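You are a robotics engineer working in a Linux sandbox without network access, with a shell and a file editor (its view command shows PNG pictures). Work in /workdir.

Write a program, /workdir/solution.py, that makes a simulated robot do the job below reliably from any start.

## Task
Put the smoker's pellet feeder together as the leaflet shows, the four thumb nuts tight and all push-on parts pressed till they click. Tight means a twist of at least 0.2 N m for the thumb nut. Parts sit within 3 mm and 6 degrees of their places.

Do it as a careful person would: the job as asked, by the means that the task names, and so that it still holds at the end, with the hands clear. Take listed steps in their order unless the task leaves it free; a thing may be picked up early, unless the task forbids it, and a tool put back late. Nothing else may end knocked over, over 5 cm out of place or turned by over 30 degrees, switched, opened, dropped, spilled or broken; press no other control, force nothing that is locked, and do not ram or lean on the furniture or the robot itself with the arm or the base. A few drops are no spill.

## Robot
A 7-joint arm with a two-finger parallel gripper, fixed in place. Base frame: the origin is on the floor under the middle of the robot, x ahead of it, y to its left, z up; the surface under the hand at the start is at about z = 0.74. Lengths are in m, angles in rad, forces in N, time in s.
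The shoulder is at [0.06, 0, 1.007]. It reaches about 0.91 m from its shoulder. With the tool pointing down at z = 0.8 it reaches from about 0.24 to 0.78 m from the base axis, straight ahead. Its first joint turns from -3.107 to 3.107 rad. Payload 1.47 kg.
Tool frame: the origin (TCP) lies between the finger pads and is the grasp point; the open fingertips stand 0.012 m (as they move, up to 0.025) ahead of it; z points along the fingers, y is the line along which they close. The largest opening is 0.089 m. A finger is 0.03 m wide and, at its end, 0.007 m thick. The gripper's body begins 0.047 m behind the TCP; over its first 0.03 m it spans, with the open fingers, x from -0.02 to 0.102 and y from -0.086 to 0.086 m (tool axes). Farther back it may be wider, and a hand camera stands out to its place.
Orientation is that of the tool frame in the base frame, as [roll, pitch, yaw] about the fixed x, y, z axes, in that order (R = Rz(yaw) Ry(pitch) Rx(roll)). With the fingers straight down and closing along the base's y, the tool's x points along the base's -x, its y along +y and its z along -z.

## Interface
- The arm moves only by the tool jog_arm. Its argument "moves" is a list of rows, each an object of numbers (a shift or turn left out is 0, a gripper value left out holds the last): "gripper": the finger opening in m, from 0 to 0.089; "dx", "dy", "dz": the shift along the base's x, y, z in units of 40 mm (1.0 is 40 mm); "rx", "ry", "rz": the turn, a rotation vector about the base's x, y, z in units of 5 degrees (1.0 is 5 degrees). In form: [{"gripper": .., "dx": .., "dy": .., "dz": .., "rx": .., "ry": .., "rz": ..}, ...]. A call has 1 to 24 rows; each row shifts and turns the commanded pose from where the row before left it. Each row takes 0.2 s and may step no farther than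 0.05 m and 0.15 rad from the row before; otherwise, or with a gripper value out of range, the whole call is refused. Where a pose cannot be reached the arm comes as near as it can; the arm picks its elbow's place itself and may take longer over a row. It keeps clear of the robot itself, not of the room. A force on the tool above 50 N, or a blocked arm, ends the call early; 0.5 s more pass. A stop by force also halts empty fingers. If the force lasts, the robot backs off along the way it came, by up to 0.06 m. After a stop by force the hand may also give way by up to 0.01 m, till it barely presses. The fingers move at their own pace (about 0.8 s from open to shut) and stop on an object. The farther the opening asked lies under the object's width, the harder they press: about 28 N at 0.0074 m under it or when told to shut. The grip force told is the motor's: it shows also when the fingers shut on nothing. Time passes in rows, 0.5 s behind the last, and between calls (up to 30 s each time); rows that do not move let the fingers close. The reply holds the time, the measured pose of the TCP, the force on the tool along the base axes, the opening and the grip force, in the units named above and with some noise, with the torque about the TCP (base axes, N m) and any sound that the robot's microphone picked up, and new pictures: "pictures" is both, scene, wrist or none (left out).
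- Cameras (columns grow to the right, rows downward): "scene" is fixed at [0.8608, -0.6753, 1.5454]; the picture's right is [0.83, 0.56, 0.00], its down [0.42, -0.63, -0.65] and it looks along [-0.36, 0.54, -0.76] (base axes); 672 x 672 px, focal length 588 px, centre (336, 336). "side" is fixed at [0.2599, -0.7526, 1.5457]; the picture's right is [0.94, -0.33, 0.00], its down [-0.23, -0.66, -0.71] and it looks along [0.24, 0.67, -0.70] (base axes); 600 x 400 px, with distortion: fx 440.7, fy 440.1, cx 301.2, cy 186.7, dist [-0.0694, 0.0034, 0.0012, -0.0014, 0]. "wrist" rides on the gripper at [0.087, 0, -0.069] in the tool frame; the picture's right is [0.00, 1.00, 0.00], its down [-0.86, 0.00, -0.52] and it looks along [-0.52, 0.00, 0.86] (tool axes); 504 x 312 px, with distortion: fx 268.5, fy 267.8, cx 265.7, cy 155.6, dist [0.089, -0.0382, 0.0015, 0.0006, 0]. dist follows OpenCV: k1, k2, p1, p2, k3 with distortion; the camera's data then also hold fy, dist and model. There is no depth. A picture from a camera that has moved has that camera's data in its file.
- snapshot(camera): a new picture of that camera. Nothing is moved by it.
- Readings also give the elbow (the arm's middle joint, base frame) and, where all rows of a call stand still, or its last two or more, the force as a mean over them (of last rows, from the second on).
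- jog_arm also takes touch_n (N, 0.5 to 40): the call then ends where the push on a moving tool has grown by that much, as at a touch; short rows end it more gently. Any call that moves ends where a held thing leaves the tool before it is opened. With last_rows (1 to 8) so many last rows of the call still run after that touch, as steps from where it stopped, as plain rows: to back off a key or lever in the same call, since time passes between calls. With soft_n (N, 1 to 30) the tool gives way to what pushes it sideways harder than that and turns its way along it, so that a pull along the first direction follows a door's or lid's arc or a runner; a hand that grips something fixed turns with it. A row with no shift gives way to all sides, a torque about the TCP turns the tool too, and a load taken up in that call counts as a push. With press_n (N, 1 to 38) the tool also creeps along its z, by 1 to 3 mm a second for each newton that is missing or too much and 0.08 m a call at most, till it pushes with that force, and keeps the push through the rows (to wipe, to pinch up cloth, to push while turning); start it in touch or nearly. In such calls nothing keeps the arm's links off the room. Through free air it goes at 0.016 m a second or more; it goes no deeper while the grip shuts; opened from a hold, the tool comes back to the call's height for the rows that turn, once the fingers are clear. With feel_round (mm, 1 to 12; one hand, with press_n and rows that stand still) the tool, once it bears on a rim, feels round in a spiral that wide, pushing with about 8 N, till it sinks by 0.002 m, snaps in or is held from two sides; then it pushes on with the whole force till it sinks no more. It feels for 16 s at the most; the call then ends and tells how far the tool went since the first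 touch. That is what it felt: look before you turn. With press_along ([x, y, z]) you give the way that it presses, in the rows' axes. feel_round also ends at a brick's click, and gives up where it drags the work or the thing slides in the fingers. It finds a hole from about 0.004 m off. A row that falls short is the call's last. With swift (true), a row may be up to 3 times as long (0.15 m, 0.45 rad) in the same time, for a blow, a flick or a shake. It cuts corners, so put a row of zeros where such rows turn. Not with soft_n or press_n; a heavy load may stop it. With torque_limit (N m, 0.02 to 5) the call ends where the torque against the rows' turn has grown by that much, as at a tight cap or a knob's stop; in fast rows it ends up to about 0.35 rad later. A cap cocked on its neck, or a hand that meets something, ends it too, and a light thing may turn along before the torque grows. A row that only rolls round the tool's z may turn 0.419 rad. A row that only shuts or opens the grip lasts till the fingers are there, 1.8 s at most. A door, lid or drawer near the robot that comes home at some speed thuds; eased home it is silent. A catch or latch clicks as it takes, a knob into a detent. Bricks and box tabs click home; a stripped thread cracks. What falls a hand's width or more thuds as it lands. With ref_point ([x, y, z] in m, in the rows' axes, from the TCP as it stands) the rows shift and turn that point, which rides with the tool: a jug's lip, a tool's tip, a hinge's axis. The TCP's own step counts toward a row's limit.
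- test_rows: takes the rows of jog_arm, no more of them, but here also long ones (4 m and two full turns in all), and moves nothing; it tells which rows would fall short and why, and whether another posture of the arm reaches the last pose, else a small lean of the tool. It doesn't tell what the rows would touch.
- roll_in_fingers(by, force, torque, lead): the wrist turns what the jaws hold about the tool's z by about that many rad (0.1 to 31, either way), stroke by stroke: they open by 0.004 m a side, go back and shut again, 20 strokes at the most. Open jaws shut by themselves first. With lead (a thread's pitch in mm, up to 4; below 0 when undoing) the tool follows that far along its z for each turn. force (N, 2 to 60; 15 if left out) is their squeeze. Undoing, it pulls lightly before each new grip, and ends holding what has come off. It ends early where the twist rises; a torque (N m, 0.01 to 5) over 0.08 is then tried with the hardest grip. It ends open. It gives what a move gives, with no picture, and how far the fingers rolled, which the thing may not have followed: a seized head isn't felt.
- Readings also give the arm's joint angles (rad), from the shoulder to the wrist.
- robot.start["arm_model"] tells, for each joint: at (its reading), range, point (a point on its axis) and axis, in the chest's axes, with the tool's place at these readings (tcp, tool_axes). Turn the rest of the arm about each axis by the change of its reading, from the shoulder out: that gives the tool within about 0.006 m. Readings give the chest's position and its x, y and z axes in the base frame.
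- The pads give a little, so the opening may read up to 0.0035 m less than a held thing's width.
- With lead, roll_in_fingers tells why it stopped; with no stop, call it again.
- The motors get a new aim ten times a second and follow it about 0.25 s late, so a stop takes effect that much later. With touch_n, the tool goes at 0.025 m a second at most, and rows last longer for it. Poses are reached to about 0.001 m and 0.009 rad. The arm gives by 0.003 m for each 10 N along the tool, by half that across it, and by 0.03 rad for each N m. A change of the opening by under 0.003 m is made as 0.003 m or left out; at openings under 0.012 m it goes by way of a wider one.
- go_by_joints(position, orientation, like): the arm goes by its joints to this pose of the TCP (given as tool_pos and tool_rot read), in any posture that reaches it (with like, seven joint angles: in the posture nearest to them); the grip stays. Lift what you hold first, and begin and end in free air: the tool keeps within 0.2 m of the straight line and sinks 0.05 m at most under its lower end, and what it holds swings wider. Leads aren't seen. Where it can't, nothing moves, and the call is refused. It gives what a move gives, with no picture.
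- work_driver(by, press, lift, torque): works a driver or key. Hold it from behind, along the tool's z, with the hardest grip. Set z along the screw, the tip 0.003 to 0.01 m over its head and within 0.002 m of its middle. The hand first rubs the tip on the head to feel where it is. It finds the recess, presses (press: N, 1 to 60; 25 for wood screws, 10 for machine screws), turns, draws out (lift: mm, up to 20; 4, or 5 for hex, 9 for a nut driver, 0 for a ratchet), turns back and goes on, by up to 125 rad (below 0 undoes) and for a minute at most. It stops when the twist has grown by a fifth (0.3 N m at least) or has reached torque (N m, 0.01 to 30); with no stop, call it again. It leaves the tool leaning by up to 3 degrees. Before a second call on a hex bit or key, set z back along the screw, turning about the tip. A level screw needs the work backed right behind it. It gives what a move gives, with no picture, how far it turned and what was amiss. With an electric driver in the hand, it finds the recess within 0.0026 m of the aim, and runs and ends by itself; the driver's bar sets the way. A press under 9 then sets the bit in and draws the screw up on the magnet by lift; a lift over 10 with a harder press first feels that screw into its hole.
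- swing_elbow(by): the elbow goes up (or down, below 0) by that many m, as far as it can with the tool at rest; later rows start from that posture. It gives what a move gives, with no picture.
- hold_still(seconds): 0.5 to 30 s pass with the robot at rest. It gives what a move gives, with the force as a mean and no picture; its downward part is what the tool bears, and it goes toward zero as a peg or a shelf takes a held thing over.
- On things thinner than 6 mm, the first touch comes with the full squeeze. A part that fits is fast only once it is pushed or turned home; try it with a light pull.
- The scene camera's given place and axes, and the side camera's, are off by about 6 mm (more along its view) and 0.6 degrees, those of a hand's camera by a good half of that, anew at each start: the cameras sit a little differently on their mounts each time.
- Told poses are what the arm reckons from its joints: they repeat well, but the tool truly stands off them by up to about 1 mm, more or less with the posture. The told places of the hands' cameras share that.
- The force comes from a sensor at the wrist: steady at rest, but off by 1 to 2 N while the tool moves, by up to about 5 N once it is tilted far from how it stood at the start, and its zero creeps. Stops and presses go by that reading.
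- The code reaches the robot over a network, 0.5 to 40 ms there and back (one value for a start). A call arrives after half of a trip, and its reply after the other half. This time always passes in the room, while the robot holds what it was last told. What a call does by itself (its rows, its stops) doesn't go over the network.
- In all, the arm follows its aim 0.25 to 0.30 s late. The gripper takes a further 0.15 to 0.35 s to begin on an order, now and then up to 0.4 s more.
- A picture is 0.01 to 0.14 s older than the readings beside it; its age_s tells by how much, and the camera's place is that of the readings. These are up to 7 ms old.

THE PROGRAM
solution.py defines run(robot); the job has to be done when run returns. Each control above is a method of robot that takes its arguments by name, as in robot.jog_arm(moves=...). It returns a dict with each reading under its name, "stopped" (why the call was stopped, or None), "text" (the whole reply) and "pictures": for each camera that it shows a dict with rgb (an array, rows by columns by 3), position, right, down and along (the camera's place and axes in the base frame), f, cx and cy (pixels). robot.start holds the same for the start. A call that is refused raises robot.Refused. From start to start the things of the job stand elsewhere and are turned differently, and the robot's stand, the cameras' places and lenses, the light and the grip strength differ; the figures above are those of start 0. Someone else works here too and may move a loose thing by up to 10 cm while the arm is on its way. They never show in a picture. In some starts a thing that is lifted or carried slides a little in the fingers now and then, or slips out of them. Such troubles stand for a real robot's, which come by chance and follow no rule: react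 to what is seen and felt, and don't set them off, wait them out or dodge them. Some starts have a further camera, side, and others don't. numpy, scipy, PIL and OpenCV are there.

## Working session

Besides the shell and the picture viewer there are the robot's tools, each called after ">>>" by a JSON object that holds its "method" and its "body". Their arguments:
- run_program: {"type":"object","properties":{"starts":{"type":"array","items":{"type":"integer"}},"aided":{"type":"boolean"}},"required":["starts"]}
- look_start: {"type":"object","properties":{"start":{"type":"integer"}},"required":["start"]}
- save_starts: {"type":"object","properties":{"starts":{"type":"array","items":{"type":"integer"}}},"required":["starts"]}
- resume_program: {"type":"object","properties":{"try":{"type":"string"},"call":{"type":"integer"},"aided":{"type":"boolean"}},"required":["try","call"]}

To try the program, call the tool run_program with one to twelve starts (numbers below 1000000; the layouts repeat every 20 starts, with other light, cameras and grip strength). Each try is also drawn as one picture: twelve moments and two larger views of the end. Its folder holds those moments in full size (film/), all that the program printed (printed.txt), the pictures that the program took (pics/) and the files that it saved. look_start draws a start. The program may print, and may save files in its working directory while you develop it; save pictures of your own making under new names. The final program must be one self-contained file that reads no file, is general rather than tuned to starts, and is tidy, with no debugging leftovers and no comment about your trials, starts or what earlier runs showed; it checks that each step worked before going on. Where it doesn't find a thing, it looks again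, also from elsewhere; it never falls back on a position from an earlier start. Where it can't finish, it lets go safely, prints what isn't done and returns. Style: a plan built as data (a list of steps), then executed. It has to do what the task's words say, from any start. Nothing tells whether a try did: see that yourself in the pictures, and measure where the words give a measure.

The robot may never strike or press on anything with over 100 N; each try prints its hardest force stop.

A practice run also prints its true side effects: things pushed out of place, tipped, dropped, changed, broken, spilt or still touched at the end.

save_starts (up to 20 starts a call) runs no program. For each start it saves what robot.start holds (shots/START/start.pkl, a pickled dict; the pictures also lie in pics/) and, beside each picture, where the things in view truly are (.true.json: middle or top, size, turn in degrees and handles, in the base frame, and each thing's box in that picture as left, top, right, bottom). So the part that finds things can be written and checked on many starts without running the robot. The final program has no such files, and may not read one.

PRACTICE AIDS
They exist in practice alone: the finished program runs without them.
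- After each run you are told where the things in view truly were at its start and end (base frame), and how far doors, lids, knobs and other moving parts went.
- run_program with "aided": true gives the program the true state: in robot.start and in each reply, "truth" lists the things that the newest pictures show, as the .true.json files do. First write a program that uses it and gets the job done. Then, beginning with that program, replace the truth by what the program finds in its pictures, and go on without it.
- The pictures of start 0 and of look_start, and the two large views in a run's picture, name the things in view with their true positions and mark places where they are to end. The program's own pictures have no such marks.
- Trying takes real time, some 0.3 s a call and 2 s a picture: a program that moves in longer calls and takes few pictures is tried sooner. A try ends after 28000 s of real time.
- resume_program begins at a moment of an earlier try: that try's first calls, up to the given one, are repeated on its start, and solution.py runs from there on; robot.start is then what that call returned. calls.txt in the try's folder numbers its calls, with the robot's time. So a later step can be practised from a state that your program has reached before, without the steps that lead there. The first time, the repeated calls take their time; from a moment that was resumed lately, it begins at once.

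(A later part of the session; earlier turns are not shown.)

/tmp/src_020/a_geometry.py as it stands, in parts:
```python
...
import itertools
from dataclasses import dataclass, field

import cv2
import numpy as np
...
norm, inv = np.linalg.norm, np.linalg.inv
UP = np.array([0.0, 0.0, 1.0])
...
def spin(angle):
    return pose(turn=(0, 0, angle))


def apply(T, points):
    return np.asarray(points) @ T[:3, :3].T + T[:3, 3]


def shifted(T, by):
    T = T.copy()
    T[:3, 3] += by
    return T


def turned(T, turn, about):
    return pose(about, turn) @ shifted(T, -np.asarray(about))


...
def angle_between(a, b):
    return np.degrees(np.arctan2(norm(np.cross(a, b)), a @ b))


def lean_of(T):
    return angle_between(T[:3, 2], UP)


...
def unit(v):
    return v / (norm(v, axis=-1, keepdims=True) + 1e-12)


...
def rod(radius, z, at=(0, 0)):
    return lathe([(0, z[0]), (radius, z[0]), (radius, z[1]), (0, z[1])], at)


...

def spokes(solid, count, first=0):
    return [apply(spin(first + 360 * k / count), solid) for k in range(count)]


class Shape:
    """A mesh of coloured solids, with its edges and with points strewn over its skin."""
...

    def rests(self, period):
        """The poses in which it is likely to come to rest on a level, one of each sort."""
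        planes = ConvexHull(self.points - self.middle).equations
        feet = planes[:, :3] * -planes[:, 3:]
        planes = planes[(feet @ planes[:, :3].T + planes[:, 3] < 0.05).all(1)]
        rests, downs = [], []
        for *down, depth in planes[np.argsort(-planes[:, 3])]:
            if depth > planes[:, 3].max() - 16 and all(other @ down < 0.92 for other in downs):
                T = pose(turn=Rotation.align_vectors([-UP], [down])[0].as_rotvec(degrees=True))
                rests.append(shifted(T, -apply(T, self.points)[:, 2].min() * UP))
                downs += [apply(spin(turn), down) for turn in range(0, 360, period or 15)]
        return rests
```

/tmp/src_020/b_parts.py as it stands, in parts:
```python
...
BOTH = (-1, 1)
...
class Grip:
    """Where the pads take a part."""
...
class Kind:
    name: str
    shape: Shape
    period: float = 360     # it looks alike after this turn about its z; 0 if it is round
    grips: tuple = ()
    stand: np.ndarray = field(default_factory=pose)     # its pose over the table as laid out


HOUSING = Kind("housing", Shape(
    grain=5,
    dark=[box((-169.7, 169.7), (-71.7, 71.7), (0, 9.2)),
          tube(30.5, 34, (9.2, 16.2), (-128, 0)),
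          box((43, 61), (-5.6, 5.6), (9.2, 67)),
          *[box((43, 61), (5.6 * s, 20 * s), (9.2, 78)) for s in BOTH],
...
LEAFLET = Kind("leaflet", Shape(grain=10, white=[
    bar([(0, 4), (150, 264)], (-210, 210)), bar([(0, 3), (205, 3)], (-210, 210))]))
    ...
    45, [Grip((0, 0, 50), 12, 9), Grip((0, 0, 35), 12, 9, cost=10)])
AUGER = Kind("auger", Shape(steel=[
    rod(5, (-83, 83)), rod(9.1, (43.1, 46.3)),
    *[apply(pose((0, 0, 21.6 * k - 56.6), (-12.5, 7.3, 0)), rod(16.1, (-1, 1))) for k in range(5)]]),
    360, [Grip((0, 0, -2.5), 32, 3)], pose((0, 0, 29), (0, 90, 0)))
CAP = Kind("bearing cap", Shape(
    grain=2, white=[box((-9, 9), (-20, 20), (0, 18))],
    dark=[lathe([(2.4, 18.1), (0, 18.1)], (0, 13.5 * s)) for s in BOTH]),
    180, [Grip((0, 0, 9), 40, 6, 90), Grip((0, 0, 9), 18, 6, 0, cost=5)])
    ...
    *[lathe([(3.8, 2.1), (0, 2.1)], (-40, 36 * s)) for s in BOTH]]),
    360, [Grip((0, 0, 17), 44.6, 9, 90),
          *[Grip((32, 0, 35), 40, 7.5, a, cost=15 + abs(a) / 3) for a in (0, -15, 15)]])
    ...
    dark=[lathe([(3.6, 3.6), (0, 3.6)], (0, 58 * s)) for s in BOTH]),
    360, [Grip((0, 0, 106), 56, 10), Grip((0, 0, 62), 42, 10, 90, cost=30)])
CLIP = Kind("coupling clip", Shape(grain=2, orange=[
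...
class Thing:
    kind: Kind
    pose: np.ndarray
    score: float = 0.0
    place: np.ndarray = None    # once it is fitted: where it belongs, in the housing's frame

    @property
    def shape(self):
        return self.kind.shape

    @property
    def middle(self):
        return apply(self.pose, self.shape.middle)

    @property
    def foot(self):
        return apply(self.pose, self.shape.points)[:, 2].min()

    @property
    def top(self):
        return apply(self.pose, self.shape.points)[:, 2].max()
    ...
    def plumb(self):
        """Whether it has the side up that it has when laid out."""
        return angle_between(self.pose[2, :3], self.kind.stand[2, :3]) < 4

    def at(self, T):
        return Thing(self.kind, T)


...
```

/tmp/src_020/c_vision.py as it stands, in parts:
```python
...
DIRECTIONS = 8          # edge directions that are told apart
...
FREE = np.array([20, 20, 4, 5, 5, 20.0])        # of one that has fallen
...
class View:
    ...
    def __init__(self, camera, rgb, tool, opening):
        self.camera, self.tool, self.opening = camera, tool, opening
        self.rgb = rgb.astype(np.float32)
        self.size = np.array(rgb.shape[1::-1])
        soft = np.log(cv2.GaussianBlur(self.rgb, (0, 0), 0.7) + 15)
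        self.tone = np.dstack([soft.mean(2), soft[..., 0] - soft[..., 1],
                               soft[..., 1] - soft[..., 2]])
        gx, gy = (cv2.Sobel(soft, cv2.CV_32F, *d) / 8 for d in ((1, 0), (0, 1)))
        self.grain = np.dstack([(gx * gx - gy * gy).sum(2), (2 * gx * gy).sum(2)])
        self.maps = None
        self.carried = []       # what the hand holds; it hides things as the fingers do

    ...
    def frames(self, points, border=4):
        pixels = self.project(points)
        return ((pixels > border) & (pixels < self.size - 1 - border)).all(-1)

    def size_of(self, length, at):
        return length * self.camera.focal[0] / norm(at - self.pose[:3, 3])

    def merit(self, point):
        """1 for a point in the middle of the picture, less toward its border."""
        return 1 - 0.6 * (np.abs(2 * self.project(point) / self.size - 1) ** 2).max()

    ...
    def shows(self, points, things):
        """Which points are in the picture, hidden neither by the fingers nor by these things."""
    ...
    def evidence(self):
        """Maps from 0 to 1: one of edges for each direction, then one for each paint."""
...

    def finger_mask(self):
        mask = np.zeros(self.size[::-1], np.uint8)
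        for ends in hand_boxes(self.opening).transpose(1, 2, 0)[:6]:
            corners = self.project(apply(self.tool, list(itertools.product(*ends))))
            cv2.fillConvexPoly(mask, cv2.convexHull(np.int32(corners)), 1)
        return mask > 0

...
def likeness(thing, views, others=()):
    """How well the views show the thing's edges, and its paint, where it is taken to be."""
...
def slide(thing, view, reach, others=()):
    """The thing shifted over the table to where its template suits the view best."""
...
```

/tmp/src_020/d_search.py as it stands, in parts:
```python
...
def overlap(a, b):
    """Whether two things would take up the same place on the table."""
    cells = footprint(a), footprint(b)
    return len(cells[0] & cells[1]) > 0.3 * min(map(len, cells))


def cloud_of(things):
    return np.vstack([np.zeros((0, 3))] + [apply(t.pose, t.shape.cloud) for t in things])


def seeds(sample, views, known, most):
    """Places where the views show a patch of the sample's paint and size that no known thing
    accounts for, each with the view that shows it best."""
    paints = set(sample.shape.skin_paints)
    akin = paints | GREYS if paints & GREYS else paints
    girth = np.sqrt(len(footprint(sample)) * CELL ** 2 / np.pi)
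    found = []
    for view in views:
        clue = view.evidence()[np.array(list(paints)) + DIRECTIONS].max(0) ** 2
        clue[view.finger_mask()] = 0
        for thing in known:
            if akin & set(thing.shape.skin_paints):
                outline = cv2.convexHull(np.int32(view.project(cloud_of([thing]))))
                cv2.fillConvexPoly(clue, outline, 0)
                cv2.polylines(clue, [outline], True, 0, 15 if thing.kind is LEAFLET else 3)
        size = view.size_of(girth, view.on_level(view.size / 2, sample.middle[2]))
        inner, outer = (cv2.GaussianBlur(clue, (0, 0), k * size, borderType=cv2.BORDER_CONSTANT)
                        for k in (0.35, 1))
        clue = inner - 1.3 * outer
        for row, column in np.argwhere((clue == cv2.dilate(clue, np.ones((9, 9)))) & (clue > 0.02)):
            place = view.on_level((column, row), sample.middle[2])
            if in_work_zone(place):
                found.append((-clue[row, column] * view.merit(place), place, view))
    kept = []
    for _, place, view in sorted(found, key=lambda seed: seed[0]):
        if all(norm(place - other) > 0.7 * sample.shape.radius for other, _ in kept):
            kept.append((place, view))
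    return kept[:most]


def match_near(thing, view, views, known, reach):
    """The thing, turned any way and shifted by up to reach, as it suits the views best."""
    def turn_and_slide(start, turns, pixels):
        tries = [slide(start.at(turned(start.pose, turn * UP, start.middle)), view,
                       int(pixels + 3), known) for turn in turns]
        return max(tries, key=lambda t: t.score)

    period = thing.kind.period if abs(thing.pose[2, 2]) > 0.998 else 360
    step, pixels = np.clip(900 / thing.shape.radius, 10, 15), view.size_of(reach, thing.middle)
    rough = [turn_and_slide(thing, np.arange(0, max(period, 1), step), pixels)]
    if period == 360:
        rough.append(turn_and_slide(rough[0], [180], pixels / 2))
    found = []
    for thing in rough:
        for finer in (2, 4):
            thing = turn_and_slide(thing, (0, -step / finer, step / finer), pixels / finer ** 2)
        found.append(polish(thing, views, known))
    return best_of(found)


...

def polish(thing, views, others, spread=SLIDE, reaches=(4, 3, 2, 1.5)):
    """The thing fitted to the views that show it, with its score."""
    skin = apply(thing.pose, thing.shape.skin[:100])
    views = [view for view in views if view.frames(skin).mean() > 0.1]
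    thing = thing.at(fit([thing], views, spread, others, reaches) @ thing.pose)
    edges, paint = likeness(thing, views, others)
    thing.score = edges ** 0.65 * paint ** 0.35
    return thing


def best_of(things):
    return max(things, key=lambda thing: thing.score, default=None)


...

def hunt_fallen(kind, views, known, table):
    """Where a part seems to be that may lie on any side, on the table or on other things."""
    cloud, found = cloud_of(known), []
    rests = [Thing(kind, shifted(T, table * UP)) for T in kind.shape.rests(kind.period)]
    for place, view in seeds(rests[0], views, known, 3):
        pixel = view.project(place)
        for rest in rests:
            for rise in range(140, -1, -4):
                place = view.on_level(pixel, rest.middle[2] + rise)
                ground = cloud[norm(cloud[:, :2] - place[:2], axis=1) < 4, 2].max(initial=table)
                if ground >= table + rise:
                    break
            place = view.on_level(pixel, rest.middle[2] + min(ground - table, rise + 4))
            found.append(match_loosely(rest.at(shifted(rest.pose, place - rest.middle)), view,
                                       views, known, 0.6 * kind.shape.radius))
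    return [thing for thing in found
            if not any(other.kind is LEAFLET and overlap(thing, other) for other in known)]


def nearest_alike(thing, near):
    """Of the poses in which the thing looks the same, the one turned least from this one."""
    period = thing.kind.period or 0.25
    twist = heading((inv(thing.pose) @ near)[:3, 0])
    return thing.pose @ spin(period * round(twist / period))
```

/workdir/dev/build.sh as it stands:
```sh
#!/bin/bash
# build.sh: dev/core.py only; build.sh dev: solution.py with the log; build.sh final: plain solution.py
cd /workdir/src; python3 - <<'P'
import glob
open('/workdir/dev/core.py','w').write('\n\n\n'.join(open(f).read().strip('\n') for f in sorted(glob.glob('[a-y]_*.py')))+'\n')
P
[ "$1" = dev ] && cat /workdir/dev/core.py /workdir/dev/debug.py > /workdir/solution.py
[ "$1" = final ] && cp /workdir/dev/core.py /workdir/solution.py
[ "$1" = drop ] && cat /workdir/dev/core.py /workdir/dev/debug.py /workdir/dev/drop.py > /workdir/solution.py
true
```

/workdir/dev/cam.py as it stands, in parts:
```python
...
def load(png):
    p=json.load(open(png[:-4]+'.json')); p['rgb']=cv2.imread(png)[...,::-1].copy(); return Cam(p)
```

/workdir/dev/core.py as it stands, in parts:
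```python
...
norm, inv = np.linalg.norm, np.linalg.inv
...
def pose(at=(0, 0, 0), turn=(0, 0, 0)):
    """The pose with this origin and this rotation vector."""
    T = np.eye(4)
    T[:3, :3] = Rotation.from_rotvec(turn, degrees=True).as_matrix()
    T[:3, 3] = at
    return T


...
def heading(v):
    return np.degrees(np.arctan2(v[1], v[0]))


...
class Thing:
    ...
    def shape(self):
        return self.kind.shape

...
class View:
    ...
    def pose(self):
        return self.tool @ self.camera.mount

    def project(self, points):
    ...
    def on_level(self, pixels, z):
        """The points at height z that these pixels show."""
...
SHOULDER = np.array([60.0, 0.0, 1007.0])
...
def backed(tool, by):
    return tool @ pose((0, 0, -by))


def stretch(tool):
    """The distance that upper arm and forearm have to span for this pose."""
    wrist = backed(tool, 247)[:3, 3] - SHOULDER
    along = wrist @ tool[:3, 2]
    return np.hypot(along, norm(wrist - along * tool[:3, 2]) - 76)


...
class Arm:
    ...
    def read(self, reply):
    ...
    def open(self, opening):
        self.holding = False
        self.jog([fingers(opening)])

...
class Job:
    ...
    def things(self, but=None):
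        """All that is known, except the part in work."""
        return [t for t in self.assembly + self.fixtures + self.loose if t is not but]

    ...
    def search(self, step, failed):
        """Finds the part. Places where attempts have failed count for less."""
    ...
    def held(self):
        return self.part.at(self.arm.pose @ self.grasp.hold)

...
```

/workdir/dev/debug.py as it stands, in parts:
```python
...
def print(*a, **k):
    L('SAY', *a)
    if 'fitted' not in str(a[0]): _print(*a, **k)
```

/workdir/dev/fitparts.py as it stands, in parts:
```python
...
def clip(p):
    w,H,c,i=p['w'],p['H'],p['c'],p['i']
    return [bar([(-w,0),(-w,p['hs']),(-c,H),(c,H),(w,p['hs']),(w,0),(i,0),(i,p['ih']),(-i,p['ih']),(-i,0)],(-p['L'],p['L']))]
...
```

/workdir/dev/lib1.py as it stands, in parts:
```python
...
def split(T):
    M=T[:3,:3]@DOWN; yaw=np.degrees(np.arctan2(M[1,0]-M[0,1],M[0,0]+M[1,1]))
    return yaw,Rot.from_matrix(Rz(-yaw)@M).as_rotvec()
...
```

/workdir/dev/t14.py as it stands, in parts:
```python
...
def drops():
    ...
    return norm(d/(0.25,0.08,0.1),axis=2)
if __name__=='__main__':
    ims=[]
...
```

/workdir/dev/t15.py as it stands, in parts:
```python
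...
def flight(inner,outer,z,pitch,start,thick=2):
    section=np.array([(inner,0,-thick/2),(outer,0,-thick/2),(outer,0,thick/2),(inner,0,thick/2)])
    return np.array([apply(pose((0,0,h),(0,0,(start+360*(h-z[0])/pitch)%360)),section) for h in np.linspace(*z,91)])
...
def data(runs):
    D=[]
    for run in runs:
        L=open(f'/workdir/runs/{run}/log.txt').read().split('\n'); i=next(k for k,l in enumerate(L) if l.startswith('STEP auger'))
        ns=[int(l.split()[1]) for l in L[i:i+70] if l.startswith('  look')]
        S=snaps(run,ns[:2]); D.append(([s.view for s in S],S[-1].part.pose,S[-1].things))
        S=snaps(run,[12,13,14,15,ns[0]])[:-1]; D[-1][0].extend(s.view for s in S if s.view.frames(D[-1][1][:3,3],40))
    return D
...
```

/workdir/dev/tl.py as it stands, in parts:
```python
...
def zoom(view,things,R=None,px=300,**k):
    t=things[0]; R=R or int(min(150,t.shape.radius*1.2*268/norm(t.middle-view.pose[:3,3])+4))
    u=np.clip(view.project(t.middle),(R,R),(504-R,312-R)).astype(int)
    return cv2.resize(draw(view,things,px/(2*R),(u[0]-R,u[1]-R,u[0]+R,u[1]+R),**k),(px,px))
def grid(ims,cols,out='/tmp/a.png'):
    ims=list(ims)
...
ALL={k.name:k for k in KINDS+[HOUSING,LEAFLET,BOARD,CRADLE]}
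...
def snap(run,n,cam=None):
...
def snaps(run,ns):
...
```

View /tmp/a.png

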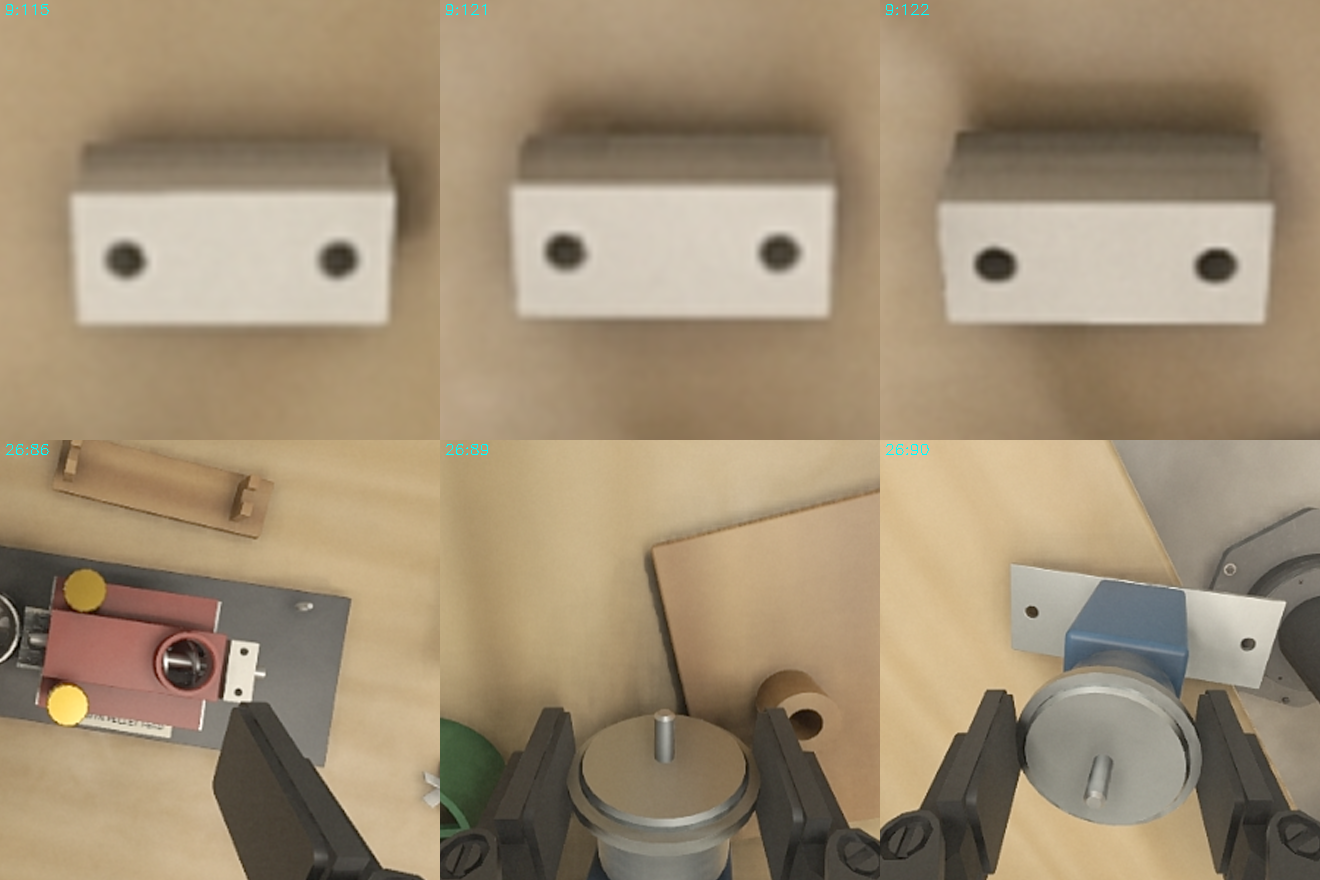

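```bash
cd /workdir; cat > dev/t16.py <<'E'
from tl import *
import re
s=snap('021_start26',90); v=s.view; R=int(min(150,s.held.shape.radius*1.1*268/norm(s.held.middle-v.pose[:3,3])+4)); u=np.clip(v.project(s.held.middle),(R,R),(504-R,312-R)).astype(int)
print('edge',v.on_level([u-R+np.array(p)*2*R/440 for p in ((232,5),(300,135),(395,370))],740))
rows=[]
for d in glob.glob('/workdir/runs/021_start*'):
    last=None;short=False
    for l in open(d+'/log.txt'):
        m=re.search(r' j(\S+),(\S+),(\S+) ',l)
        if m: last=[float(x) for x in m.groups()]; short='out of reach' in l; ln=l
        if l.startswith('  look'):
            T=pickle.load(open(d+'/v%03d.pkl'%int(l.split()[1]),'rb'))['tool']; w=backed(T,247)[:3,3]-SHOULDER
            rows.append((norm(w),norm(w[:2]),stretch(T),short,*last))
R=np.array(rows)
for a in range(100,420,30):
    k=(R[:,0]>=a)&(R[:,0]<a+30)
    if k.any(): print(a,k.sum(),'short',R[k,3].sum(),'|j1| max',np.abs(R[k,4]).max(),'j1>2',(np.abs(R[k,4])>2).sum(),'j2',R[k,5].min(),'flat min',R[k,1].min().round())
k=(np.abs(R[:,4])>2)|(R[:,3]>0); print(k.sum()); print(R[k][::max(1,k.sum()//14)].round(1))
E
dev/r t16.py; grep -c "  unwind" runs/021_*/log.txt | cut -d: -f2 | tr '\n' ' '; grep -h -B1 "  unwind" runs/021_start{0,1,3}/log.txt | grep -v "^--\|unwind" | cut -c1-150 | head -12
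```

```text
edge [[ 179.91 -470.84  740.  ]
 [ 177.54 -397.37  740.  ]
 [ 191.25 -217.43  740.  ]]
100 1 short 0.0 |j1| max 1.0 j1>2 0 j2 -0.9 flat min 120.0
130 1 short 0.0 |j1| max 1.1 j1>2 0 j2 -0.8 flat min 140.0
160 18 short 9.0 |j1| max 1.9 j1>2 0 j2 -2.0 flat min 113.0
190 13 short 0.0 |j1| max 2.4 j1>2 1 j2 -1.6 flat min 115.0
220 7 short 0.0 |j1| max 2.5 j1>2 1 j2 -1.5 flat min 145.0
250 3 short 0.0 |j1| max 1.1 j1>2 0 j2 -1.1 flat min 229.0
280 10 short 0.0 |j1| max 1.3 j1>2 0 j2 -0.8 flat min 224.0
310 28 short 0.0 |j1| max 1.1 j1>2 0 j2 -0.9 flat min 257.0
340 74 short 0.0 |j1| max 1.6 j1>2 0 j2 -0.5 flat min 293.0
370 656 short 0.0 |j1| max 2.4 j1>2 36 j2 -1.0 flat min 303.0
400 185 short 0.0 |j1| max 2.2 j1>2 4 j2 -0.7 flat min 314.0
87
[[385.5 316.2 309.7   0.   -2.1   0.8   2.2]
 [560.5 540.4 487.6   0.    2.3  -0.4  -2.2]
 [528.4 507.2 456.    0.    2.3  -0.3  -2.3]
 [177.5 119.6 106.2   1.    0.6  -2.   -0.9]
 [177.1 118.6 105.6   1.    0.6  -2.   -0.9]
 [384.8 314.9 309.1   0.   -2.1   0.8   2.2]
 [412.8 347.3 336.8   0.   -2.1   0.6   2.2]
 [597.8 556.4 522.9   0.    2.3  -0.7  -1.9]
 [383.8 311.9 308.1   0.   -2.1   0.8   2.2]
 [384.4 312.4 308.7   0.   -2.4   1.    2.2]
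 [516.9 508.8 442.3   0.    2.2  -0.5  -2. ]
 [599.1 555.2 524.    0.    2.4  -0.7  -2. ]
 [595.9 552.2 521.    0.    2.3  -0.7  -1.9]
 [384.6 312.9 308.9   0.   -2.3   0.9   2.2]
 [382.9 311.3 307.2   0.   -2.3   0.8   2.3]]
5 2 11 6 5 7 3 4 7 15 21 4    #20 29.3 [ 344.5 -338.9 1016.1] y129.7 l31.2 F [-0.3, -0.3, 0.3] Mz 0.04 w88.8 g0 j-2.7,1.1,2.1  
   #191 393.4 [704.5  30.9 891.4] y253.4 l0.4 F [0.3, -0.1, 0.7] Mz 0.01 w45.9 g0 j-2.6,-0.9,2.3  
   #476 994.3 [ 392.9  288.6 1012.6] y221.1 l31.0 F [-0.7, 0.3, 0.0] Mz -0.05 w88.8 g0 j2.9,0.7,-2.3  
   #521 1080.5 [ 717.9 -140.4  891.9] y256.5 l0.1 F [0.4, 0.1, 0.4] Mz -0.01 w54.1 g0 j2.4,-1.0,-2.1  
   #673 1330.2 [315.6 140.1 830.2] y227.3 l52.4 F [-0.4, 0.4, -0.6] Mz -0.06 w34.7 g0 j1.1,-1.1,-1.9  {'out of reach, approached as far as the arm can
   #325 659.0 [ 325.5 -354.2 1018. ] y126.8 l31.3 F [0.9, 1.0, -0.4] Mz -0.11 w88.4 g0 j-2.6,1.3,2.2  
   #349 702.3 [ 384.5 -302.8 1016.8] y136.8 l30.9 F [0.6, 1.1, -0.4] Mz -0.09 w88.4 g0 j-2.6,1.0,2.1  
   #330 578.9 [ 357.7 -322.3 1018.2] y133.2 l30.9 F [0.3, 0.3, 0.4] Mz -0.03 w88.7 g0 j-2.7,1.0,2.2  
   #356 624.0 [ 426.9 -242.2 1018. ] y146.8 l31.1 F [-0.1, 0.1, -0.1] Mz 0.0 w88.7 g0 j-2.6,0.9,2.2  
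   #381 666.4 [ 353.6 -327.7 1018.3] y132.4 l31.1 F [0.4, 0.1, 0.0] Mz -0.03 w88.7 g0 j-2.7,1.0,2.2  
   #395 697.1 [ 631.1  366.8 1018.3] y212.7 l31.1 F [0.6, -0.2, 0.0] Mz 0.03 w88.7 g0 j2.7,-0.8,-1.8  
   #417 734.0 [ 692.2  252.1 1019.7] y202.0 l30.9 F [0.4, 0.2, 0.0] Mz -0.01 w88.7 g0 j2.6,-0.7,-1.9  
```

```bash
cd /workdir; rm -rf /tmp/src_021; cp -r src /tmp/src_021; python3 - <<'E'
import re
def sub(f,a,b,n=1):
    s=open('src/'+f).read(); assert s.count(a)>=1,(f,a); open('src/'+f,'w').write(s.replace(a,b) if n==0 else s.replace(a,b,n))
# ---- geometry
sub('a_geometry.py','''def spokes(solid''','''def flight(inner, outer, z, pitch):
    """A right-handed helical blade that begins on the x axis."""
    section = [(inner, 0, -1.2), (outer, 0, -1.2), (outer, 0, 1.2), (inner, 0, 1.2)]
    return np.array([apply(screwed(h - z[0], pitch), section) + z[0] * UP
                     for h in np.linspace(*z, 91)])


def spokes(solid''')
sub('a_geometry.py','''def apply(T, points):''','''def screwed(by, pitch):
    return pose((0, 0, by), (0, 0, 360 * by / pitch))


def apply(T, points):''')
sub('a_geometry.py','''0.8)



    def rests''','''0.8)

    def steadiness(self):
        """How far it can lean from upright and still fall back on its foot."""
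        foot = self.points[self.points[:, 2] < self.points[:, 2].min() + 0.5] - self.middle
        return np.degrees(np.arctan2(-ConvexHull(foot[:, :2]).equations[:, 2].max(), -foot[0, 2]))

    def rests''')
sub('a_geometry.py','from dataclasses import dataclass, field\n','from dataclasses import dataclass, field\nfrom functools import cached_property\n')
# ---- parts
sub('b_parts.py','''as laid out

''','''as laid out
    twins: tuple = ()       # motions after which it looks nearly the same

    @cached_property
    def rests(self):
        return self.shape.rests(0 if self is AUGER else self.period)

''')
s=open('src/b_parts.py').read()
a=s.index('AUGER = Kind'); b=s.index('CAP = Kind')
s=s[:a]+'''AUGER = Kind("auger", Shape(steel=[
    rod(5, (-83.5, 83.5)), rod(9, (43.1, 46.3)), apply(spin(5), flight(5, 16.1, (-65, 43), 21.6))]),
    360, [Grip((0, 0, -2.5), 32, 3), *[Grip((0, 0, 66 * s), 10, 5, cost=50) for s in BOTH]],
    pose((0, 0, 29), (0, 90, 0)),
    [screwed(by, 21.6) @ flip for by in np.arange(-30.6, 31, 1.8)
     for flip in (pose(), spin(5) @ pose((0, 0, -22), (180, 0, 0)) @ spin(-5))])
'''+s[b:]
s=s.replace('Grip((0, 0, 17), 44.6, 9, 90)','Grip((0, 0, 17), 45, 9, 90)').replace('Grip((0, 0, 62), 42, 10, 90, cost=30)','Grip((0, 0, 62), 43, 10, 90, cost=30)')
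s=s.replace('''        """Whether it has the side up that it has when laid out."""
        return angle_between(self.pose[2, :3], self.kind.stand[2, :3]) < 4
''','''        return self.lean < 4
''').replace('''    @property
    def plumb(self):''','''    @property
    def lean(self):
        """How far its axis leans from the way that it does when laid out."""
        return abs(lean_of(self.pose) - lean_of(self.kind.stand))

    @property
    def plumb(self):''')
open('src/b_parts.py','w').write(s)
# ---- vision
sub('c_vision.py','''        self.carried = []  ''','''        self.changed = np.zeros(rgb.shape[:2], np.float32)     # 1 where it is known to differ
        self.carried = []  ''')
sub('c_vision.py','''    def finger_mask(self):''','''    def compare(self, earlier, z):
        """Notes where the picture differs from an earlier one that was taken from here."""
        pixels, near = np.dstack(np.meshgrid(*map(np.arange, self.size))), np.ones((3, 3))
        tone = cv2.remap(earlier.tone, np.float32(earlier.project(self.on_level(pixels, z))), None,
                         cv2.INTER_LINEAR, borderMode=cv2.BORDER_REPLICATE)
        tone += np.median(self.tone - tone, axis=(0, 1))
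        apart = np.maximum(self.tone - cv2.dilate(tone, near), cv2.erode(tone, near) - self.tone)
        apart = norm(apart.clip(0) / (0.25, 0.08, 0.1), axis=2)
        self.changed = np.clip(2 * cv2.GaussianBlur(apart, (0, 0), 2) - 0.5, 0, 1)

    def change_at(self, thing):
        """The share of the thing's place in the picture that has changed."""
        pixels = self.project(apply(thing.pose, thing.shape.skin[:200]))
        return self.changed[tuple(np.int32(pixels.clip(0, self.size - 1)).T[::-1])].mean()

    def finger_mask(self):''')
# ---- search
sub('d_search.py','''        clue = view.evidence()[np.array(list(paints)) + DIRECTIONS].max(0) ** 2
        clue[view.finger_mask()] = 0
        for thing in known:
            if akin & set(thing.shape.skin_paints):
                outline = cv2.convexHull(np.int32(view.project(cloud_of([thing]))))
                cv2.fillConvexPoly(clue, outline, 0)
                cv2.polylines(clue, [outline], True, 0, 15 if thing.kind is LEAFLET else 3)
''','''        open_ = np.ones(view.size[::-1], np.float32)
        for thing in known:
            if akin & set(thing.shape.skin_paints):
                outline = cv2.convexHull(np.int32(view.project(cloud_of([thing]))))
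                cv2.fillConvexPoly(open_, outline, 0)
                cv2.polylines(open_, [outline], True, 0, 15 if thing.kind is LEAFLET else 3)
        clue = view.evidence()[np.array(list(paints)) + DIRECTIONS].max(0) ** 2
        clue = clue * np.maximum(open_, view.changed) * ~view.finger_mask()
'''.replace('open_','unclaimed'))
s=open('src/d_search.py').read()
a=s.index('def match_near'); b=s.index('def polish')
s=s[:a]+'''def rough_matches(thing, view, known, reach):
    """The thing, turned any way and shifted by up to reach, as it suits the view best; and if
    its ends differ, also the other way round."""
    def turn_and_slide(start, turns, pixels):
        return best_of(slide(start.at(turned(start.pose, turn * UP, start.middle)), view,
                             int(pixels + 3), known) for turn in turns)

    period = thing.kind.period if abs(thing.pose[2, 2]) > 0.998 else 360
    step, pixels = np.clip(900 / thing.shape.radius, 10, 15), view.size_of(reach, thing.middle)
    rough = [turn_and_slide(thing, np.arange(0, max(period, 1), step), pixels)]
    if period == 360:
        rough.append(turn_and_slide(rough[0], [180], pixels / 2))
    for finer in (2, 4):
        rough = [turn_and_slide(thing, (0, -step / finer, step / finer), pixels / finer ** 2)
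                 for thing in rough]
    return rough


def match_near(thing, view, views, known, reach):
    return best_of(polish(rough, views, known) for rough in rough_matches(thing, view, known, reach))


'''+s[b:]
a=s.index('def hunt_fallen'); b=s.index('def nearest_alike')
s=s[:a]+'''def grounded(thing, view, point, cloud, table):
    """The thing where the view has it in line with a point: on the table, or on the cloud."""
    pixel, height = view.project(point), thing.middle[2] - thing.foot
    for level in table + np.arange(140, -1, -4):
        place = view.on_level(pixel, level + height)
        ground = cloud[norm(cloud[:, :2] - place[:2], axis=1) < 4, 2].max(initial=table)
        if ground >= level:
            break
    place = view.on_level(pixel, min(ground, level + 4) + height)
    return thing.at(shifted(thing.pose, place - thing.middle))


def hunt_fallen(kind, views, known, table):
    """Where a part seems to be that may lie on any side, on the table or on other things."""
    cloud, rests = cloud_of(known), [Thing(kind, shifted(T, table * UP)) for T in kind.rests]
    found = [best_of(match_near(grounded(rest, view, place, cloud, table), view, [view], known,
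                                0.6 * kind.shape.radius) for rest in rests)
             for place, view in seeds(rests[0], views, known, 5)]
    return [thing for thing in found
            if not any(other.kind is LEAFLET and overlap(thing, other) for other in known)]


def best_alike(thing, motions, views, others):
    """The thing after that one of these motions which suits the views best."""
    return max((thing.at(thing.pose @ motion) for motion in motions),
               key=lambda moved: likeness(moved, views, others)[0])


def told_from_twins(thing, views, others):
    """The thing, or one of its twin poses if that clearly suits the views better."""
    if thing.kind.twins:
        twin = polish(best_alike(thing, thing.kind.twins, views, others), views, others)
        if twin.score > thing.score + 0.015:
            return twin
    return thing


def identify(guess, views, known, table):
    """Of all the poses in which a part may lie or lean about there, the one that close views
    from several sides bear out best."""
    kind, cloud, skin = guess.kind, cloud_of(known), apply(guess.pose, guess.shape.skin[:100])
    view = max(views, key=lambda v: v.shows(skin, known).mean() + 0.1 * v.merit(guess.middle))
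    leaning = [pose(turn=(lean, 0, 0)) for lean in (30, 60, 120, 150) if kind is not AUGER]
    lying, rough = [guess], [guess]
    for count, rest in enumerate(kind.rests + leaning):
        start = grounded(Thing(kind, rest), view, guess.middle, cloud, table)
        matches = rough_matches(start, view, known, 0.6 * kind.shape.radius)
        rough += matches
        lying += matches * (count < len(kind.rests))
    found = [polish(thing, views, known) for thing in lying]
    for thing in rough:
        ray = unit(apply(inv(thing.pose), view.pose[:3, 3]) - thing.shape.middle)
        thing = best_alike(thing, [pose(by * ray) for by in range(-20, 37, 4)], views, known)
        found.append(polish(thing, views, known, FREE, (6, 4, 3, 2, 1.5)))
        found[-1].score -= 0.03
    best = max(found, key=lambda thing: thing.score + 0.02 * thing.plumb)
    return told_from_twins(best, views, known)


'''+s[b:]
open('src/d_search.py','w').write(s)
E
dev/build.sh; cat > dev/t17.py <<'E'
from t14 import *
def case(run,name,b,a):
    L=open(f'/workdir/runs/{run}/log.txt').read().split('\n'); i=next(k for k,l in enumerate(L) if l.startswith('  look %d '%a))
    S=snaps(run,[b,a,a+1,a+2]); s=S[1]; tr=None; close=[]
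    for l in L[i:]:
        if l.startswith('  look'):
            if int(l.split()[1])>a+2: close.append(int(l.split()[1]))
        if l.startswith(('TROUBLE',' approach')): break
    return S,close
if __name__=='__main__':
  D=drops()[int(sys.argv[1])::int(sys.argv[2])]; res=[]
  for run,name,b,a in D:
    S,close=case(run,name,b,a); s=S[1]; V=[x.view for x in S[1:]]; V[0].compare(S[0].view,s.table+30); kind=ALL[name]; t0=time.time()
    tr=[(np.array(t['centre'])*1e3,t['yaw']) for x in S[1:] for t in x.d['truth'] if t['name']==name]
    tr=[t for t in tr if all(norm(o.middle-t[0])>15 for o in s.things if o.kind is kind)]
    F=sorted(hunt_fallen(kind,V,s.things,s.table),key=lambda t:-t.score); t1=time.time()
    err=lambda t: min([norm(t.middle-c) for c,_ in tr],default=-1)
    out='%s %s v%d %s| %s %.0fs'%(run[9:],name.split()[-1],a,tr and tr[0][0],' '.join('%.2f/%.0f'%(t.score,err(t)) for t in F),t1-t0)
    if F:
        W=V+[snap(run,n,s.cam).view for n in close[-2:]]; W=[v for v in W if v.frames(F[0].middle)][-3:]
        t=identify(F[0],W,s.things,s.table); out+=' -> t%.0f z%.0f s%.2f e%.0f %.0fs'%(lean_of(t.pose),t.foot,t.score,err(t),time.time()-t1)
        im=zoom(W[-1],[t],px=200,others=s.things); cv2.putText(im,run[9:]+' v%d'%a,(4,14),0,0.5,(255,255,0),1); cv2.imwrite('/tmp/id_%02d_%03d.png'%(int(run[9:]),a),im)
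    print(out,flush=True)
E
rm -f /tmp/id_*; (T=570 dev/r t17.py 0 2 > /tmp/o1.txt 2>&1 & T=570 dev/r t17.py 1 2 > /tmp/o2.txt 2>&1; wait); sort -n /tmp/o1.txt /tmp/o2.txt | sed 's/\. / /g; s/  */ /g'
```

```text
0 auger v60 [706 36 769.]| 0.58/10 0.56/11 3s -> t90 z753 s0.68 e6 11s
0 cap v162 [666 -97 749.]| 0.76/0 0.49/153 0.44/242 0.32/187 5s -> t0 z740 s0.80 e0 9s
0 grate v46 [485 345 769.]| 0.64/19 0.47/216 0.28/119 0.23/287 0.19/279 5s -> t0 z740 s0.71 e19 13s
0 igniter v33 [ 577 -213 748.]| 0.64/4 0.52/290 0.30/134 2s -> t90 z740 s0.75 e3 6s
0 nut v187 [456 -77 751.]| 0.77/4 0.62/188 0.48/328 0.46/227 0.41/306 4s -> t78 z740 s0.77 e4 8s
0 pot v20 [483 204 761.]| 0.67/4 1s -> t0 z740 s0.78 e4 9s
1 cowl v205 [ 698 -306 756.]| 0.79/2 0.79/2 0.39/260 4s -> t0 z740 s0.78 e2 13s
1 grate v33 [446 265 769.]| 0.65/19 0.64/19 0.45/184 0.35/351 0.34/272 4s -> t0 z740 s0.71 e19 11s
1 motor v144 [ 600 -255 783.]| 0.66/29 0.63/30 6s -> t82 z740 s0.61 e25 30s
1 nut v168 [567 -19 841.]| 0.69/5 0.65/29 0.65/18 0.58/28 0.56/30 4s -> t0 z740 s0.81 e5 9s
1 nut v74 [ 549 -283 759.]| 0.76/5 0.51/125 0.47/267 0.43/378 0.43/378 3s -> t0 z740 s0.81 e5 7s
1 nut v87 [566 -19 842.]| 0.61/17 0.59/17 0.58/27 0.52/181 0.48/200 4s -> t149 z819 s0.70 e5 10s
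2 cap v258 [568 -85 758.]| 0.82/0 0.82/0 0.52/192 0.47/175 0.47/218 5s -> t180 z750 s0.88 e1 7s
2 igniter v26 [570 9 801.]| 0.74/4 0.72/5 1s -> t90 z795 s0.73 e5 5s
3 cap v206 [742 -46 749.]| 0.71/1 0.36/225 0.35/256 0.30/319 0.27/265 6s -> t0 z740 s0.83 e1 10s
3 clip v272 [481 119 751.]| 0.70/1 0.62/16 0.45/213 0.44/212 0.42/149 11s -> t118 z740 s0.74 e1 9s
3 igniter v33 [ 605 -234 767.]| 0.51/131 0.40/15 0.30/210 0.30/155 0.27/169 2s -> t90 z735 s0.51 e142 6s
3 nut v225 [539 -73 768.]| 0.75/5 0.52/100 0.51/183 0.50/143 0.49/197 4s -> t0 z749 s0.87 e5 8s
3 nut v238 [ 479 -390 771.]| 0.53/602 0.52/483 0.52/257 0.50/493 0.47/370 4s -> t180 z744 s0.63 e617 6s
3 pot v20 [536 208 761.]| 0.65/4 0.62/507 0.30/313 3s -> t0 z740 s0.78 e5 9s
5 igniter v63 [ 564 -152 757.]| 0.71/7 0.70/4 1s -> t90 z749 s0.82 e4 5s
5 motor v118 [ 662 -330 776.]| 0.60/26 0.46/77 0.20/224 7s -> t88 z739 s0.61 e26 20s
5 pot v20 [474 135 766.]| 0.72/5 0.30/18 2s -> t169 z732 s0.73 e5 11s
8 auger v38 [683 44 769.]| 0.57/12 0.56/13 0.34/359 0.31/436 3s -> t90 z754 s0.66 e3 9s
8 clip v216 [ 445 -341 751.]| 0.68/3 0.68/3 0.46/392 0.46/396 0.38/502 6s -> t121 z740 s0.70 e4 7s
8 fan v289 [298 -59 750.]| 0.50/254 0.34/108 0.33/296 0.29/298 3s -> t149 z728 s0.50 e235 7s
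8 nut v151 [ 581 -116 760.]| 0.61/11 0.48/239 0.43/194 0.41/229 0.37/196 3s -> t77 z751 s0.67 e6 7s
8 nut v177 [ 507 -226 751.]| 0.72/7 0.65/313 0.44/264 0.43/67 0.42/367 2s -> t78 z740 s0.68 e7 5s
8 nut v199 [ 604 -276 751.]| 0.75/6 0.75/350 0.65/361 0.65/356 0.65/352 2s -> t78 z740 s0.75 e4 5s
9 auger v104 [594 11 823.]| 0.68/9 0.67/9 0.27/454 4s -> t90 z808 s0.78 e2 11s
9 cap v118 [ 739 -162 749.]| 0.73/250 0.69/1 0.67/246 0.26/655 0.23/621 7s -> t90 z805 s0.70 e244 9s
9 clip v230 [ 367 -188 750.]| 0.55/305 0.53/355 0.53/11 0.46/317 0.44/266 9s -> t68 z788 s0.55 e284 14s
9 grate v39 [445 336 756.]| 0.67/20 0.39/292 2s -> t112 z741 s0.66 e20 12s
9 guard v262 [501 238 754.]| 0.75/10 0.43/265 0.40/218 0.40/286 0.37/304 8s -> t124 z741 s0.79 e10 13s
9 igniter v26 [ 585 -198 748.]| 0.65/5 0.63/5 0.53/95 2s -> t90 z741 s0.76 e6 6s
13 pot v20 [416 259 761.]| 0.71/5 1s -> t180 z740 s0.63 e5 8s
14 cover v128 [693 148 764.]| 0.71/10 2s -> t5 z741 s0.75 e5 22s
14 grate v103 [620 282 769.]| 0.67/19 0.36/177 2s -> t0 z740 s0.73 e19 12s
14 igniter v26 [621 124 776.]| 0.62/12 0.51/362 0.40/316 0.30/290 0.30/313 3s -> t32 z752 s0.64 e14 7s
16 auger v38 [674 -40 755.]| 0.55/5 0.51/12 3s -> t90 z740 s0.66 e5 10s
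16 cowl v255 [ 598 -307 767.]| 0.72/3 0.72/3 3s -> t91 z738 s0.76 e2 15s
16 guard v305 [570 229 757.]| 0.79/10 0.43/323 0.43/304 0.40/217 0.32/320 9s -> t0 z740 s0.83 e10 11s
16 motor v184 [ 665 -227 803.]| 0.71/26 0.71/26 7s -> t0 z740 s0.76 e26 23s
16 nut v197 [ 490 -350 757.]| 0.66/14 0.64/7 0.63/415 0.50/382 0.43/501 2s -> t51 z740 s0.75 e5 6s
26 motor v84 [ 654 -340 785.]| 0.51/27 0.45/73 4s -> t87 z740 s0.57 e25 26s
26 pot v20 [426 251 761.]| 0.63/5 1s -> t180 z739 s0.61 e4 8s
27 auger v38 [660 54 755.]| 0.51/58 0.49/61 0.43/295 3s -> t90 z749 s0.49 e90 7s
27 cover v91 [650 67 769.]| 0.60/9 2s -> t157 z739 s0.74 e4 17s
```

```bash
cd /workdir; cat > dev/g.py <<'E'
from tl import *
import sys
grid([cv2.imread(f) for f in sorted(glob.glob(sys.argv[1]))],int(sys.argv[2]))
E
dev/r g.py '/tmp/id_*' 8
```

```text
(no output)
```

View /tmp/a.png

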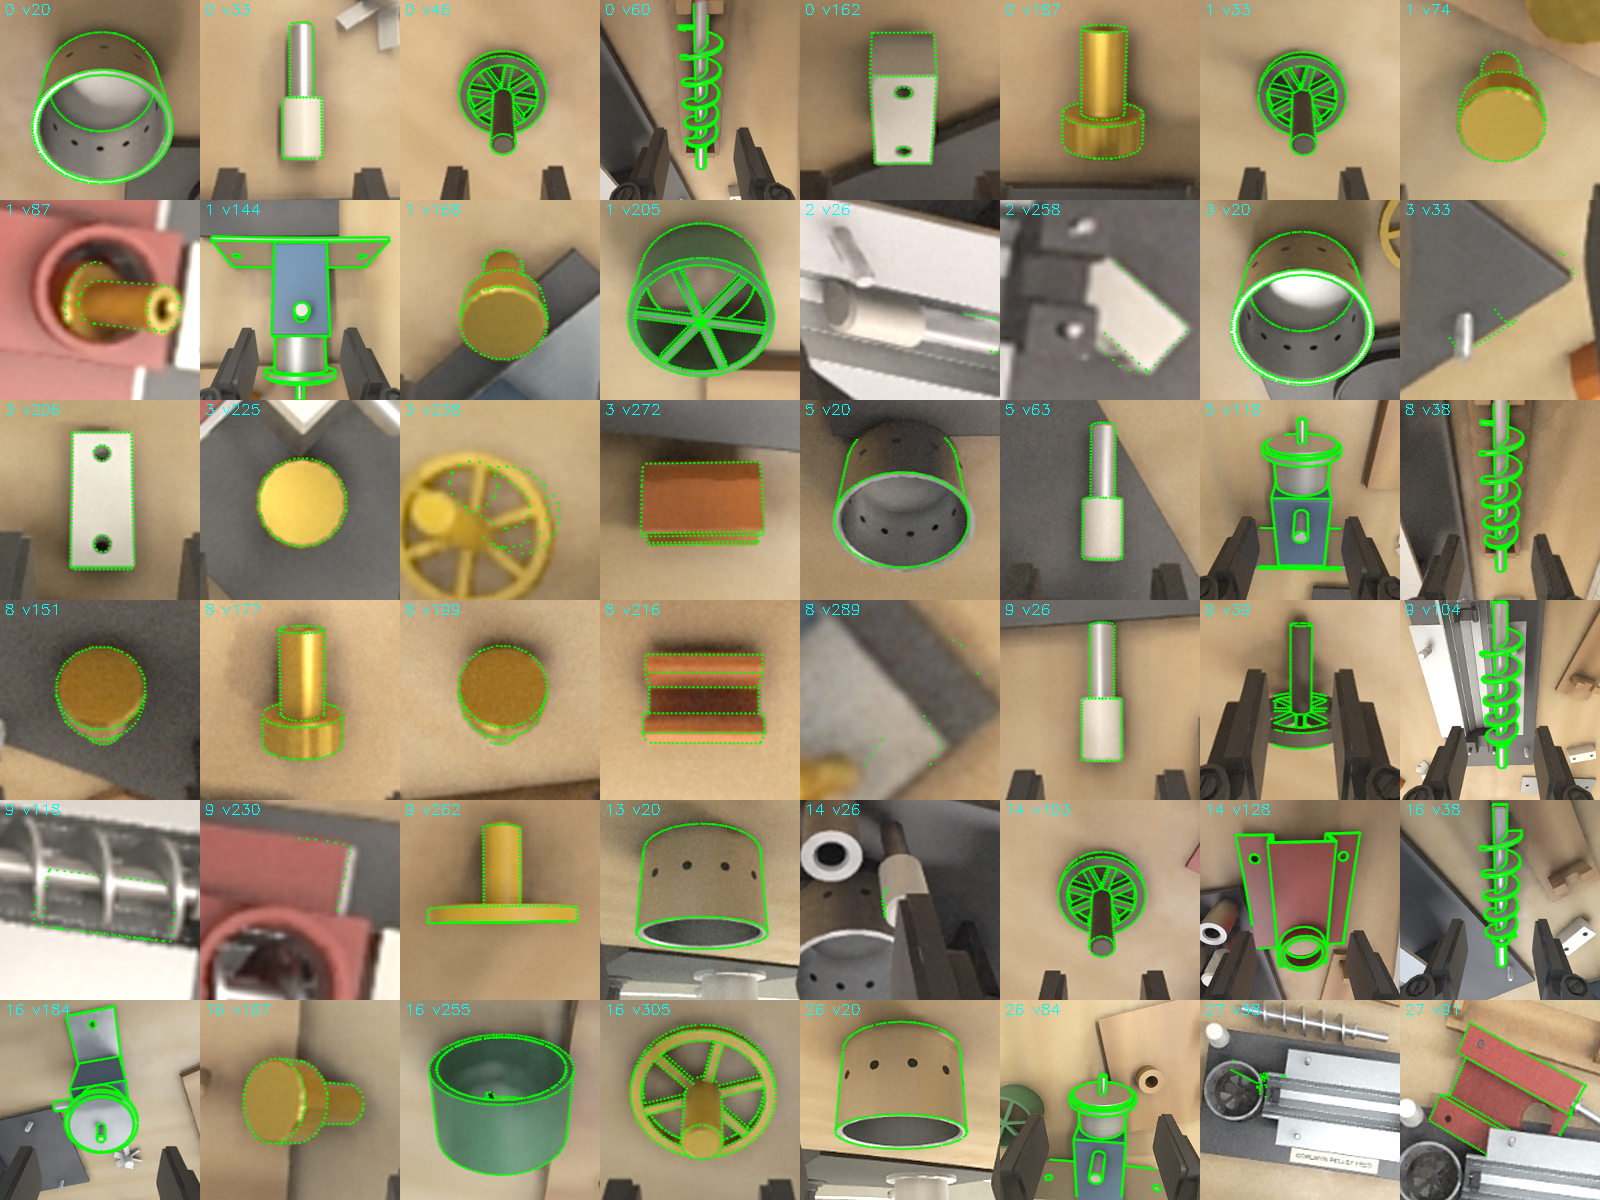

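```bash
cd /workdir; python3 - <<'E'
s=open('src/d_search.py').read()
a=s.index('def hunt_fallen'); b=s.index('def best_alike')
s=s[:a]+'''def hunt_fallen(kind, views, known, table):
    """Where a part seems to be that may lie on any side, on the table or on other things."""
    cloud, rests = cloud_of(known), [Thing(kind, shifted(T, table * UP)) for T in kind.rests]
    found = []
    for place, view in seeds(rests[0], views, known, 5):
        starts = [grounded(rest, view, place, cloud, table) for rest in rests]
        starts += [grounded(start, view, place, cloud[:0], table)
                   for start in starts if start.foot > table + 5]
        found.append(best_of(match_near(start, view, views, known, 0.6 * kind.shape.radius)
                             for start in starts))
    return [thing for thing in found
            if not any(other.kind in (LEAFLET, kind) and overlap(thing, other) for other in known)]


'''+s[b:]
s=s.replace('''    best = max(found, key=lambda thing: thing.score + 0.02 * thing.plumb)
''','''    globals()['FOUND_'] = found, len(lying)
    best = max(found, key=lambda thing: thing.score + 0.02 * thing.plumb)
''')
open('src/d_search.py','w').write(s)
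E
dev/build.sh; cat > dev/t18.py <<'E'
from t17 import *
import core
D=drops()[int(sys.argv[1])::2]; res=[]
for run,name,b,a in D:
    S,close=case(run,name,b,a); s=S[1]; V=[x.view for x in S[1:]]; V[0].compare(S[0].view,s.table+30); kind=ALL[name]; t0=time.time()
    tr=[(np.array(t['centre'])*1e3,t['yaw']) for x in S[1:] for t in x.d['truth'] if t['name']==name]
    tr=[t for t in tr if all(norm(o.middle-t[0])>15 for o in s.things if o.kind is kind)]
    F=sorted(hunt_fallen(kind,V,s.things,s.table),key=lambda t:-t.score); err=lambda t: min([norm(t.middle-c) for c,_ in tr],default=-1)
    print(run[9:],name.split()[-1],a,' '.join('%.2f/%.0f/c%.1f'%(t.score,err(t),V[0].change_at(t)) for t in F[:3]),'%.0fs'%(time.time()-t0),flush=True)
    good=[t for t in F if err(t)<32]
    if good:
        W=V+[snap(run,n,s.cam).view for n in close[-2:]]; W=[v for v in W if v.frames(good[0].middle)][-3:]
        identify(good[0],W,s.things,s.table); found,nl=core.FOUND_
        res.append((run[9:],name,a,[(t.score,sum(len(v.outline(t,s.things)[0]) for v in W),lean_of(t.pose),heading(t.pose[:3,2]),t.foot-s.table,k<nl) for k,t in enumerate(found)]))
        pickle.dump(res,open('/tmp/rank%s.pkl'%sys.argv[1],'wb'))
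E
(T=575 dev/r t18.py 0 > /tmp/o1.txt 2>&1 & T=575 dev/r t18.py 1 > /tmp/o2.txt 2>&1; wait); sort -n /tmp/o1.txt /tmp/o2.txt | awk '{split($4,a,"/"); split($5,b,"/"); if (a[2]>30 || (b[2]>35 && b[1]>0.5) || NR==1) print}'; cat /tmp/o1.txt /tmp/o2.txt | wc -l
```

```text
0 auger 60 0.57/10/c0.4 0.57/11/c0.4 6s
1 nut 74 0.81/5/c1.0 0.52/265/c0.0 0.49/383/c0.0 7s
3 igniter 33 0.47/130/c0.0 0.33/41/c0.1 0.26/154/c0.0 4s
3 nut 225 0.76/5/c0.9 0.54/112/c0.0 0.50/195/c0.0 10s
3 nut 238 0.56/252/c0.0 0.51/366/c0.0 0.50/602/c0.0 9s
3 pot 20 0.66/4/c1.0 0.64/506/c0.2 0.22/315/c0.0 3s
8 fan 289 0.43/252/c0.0 0.26/296/c0.0 0.26/296/c0.0 5s
9 cap 118 0.75/2/c1.0 0.63/240/c0.0 0.60/251/c0.0 11s
9 clip 230 0.53/11/c0.0 0.51/264/c0.0 0.49/358/c0.0 17s
9 guard 262 0.81/11/c1.0 0.54/313/c0.0 0.41/286/c0.0 15s
14 igniter 26 0.59/15/c1.0 0.51/362/c0.3 0.39/317/c0.0 4s
16 guard 305 0.80/11/c1.0 0.51/321/c0.0 0.41/330/c0.0 18s
26 motor 84 0.45/73/c0.9 0.43/27/c1.0 5s
27 auger 38 0.43/59/c0.1 0.43/61/c0.1 0.37/294/c0.2 4s
48
```

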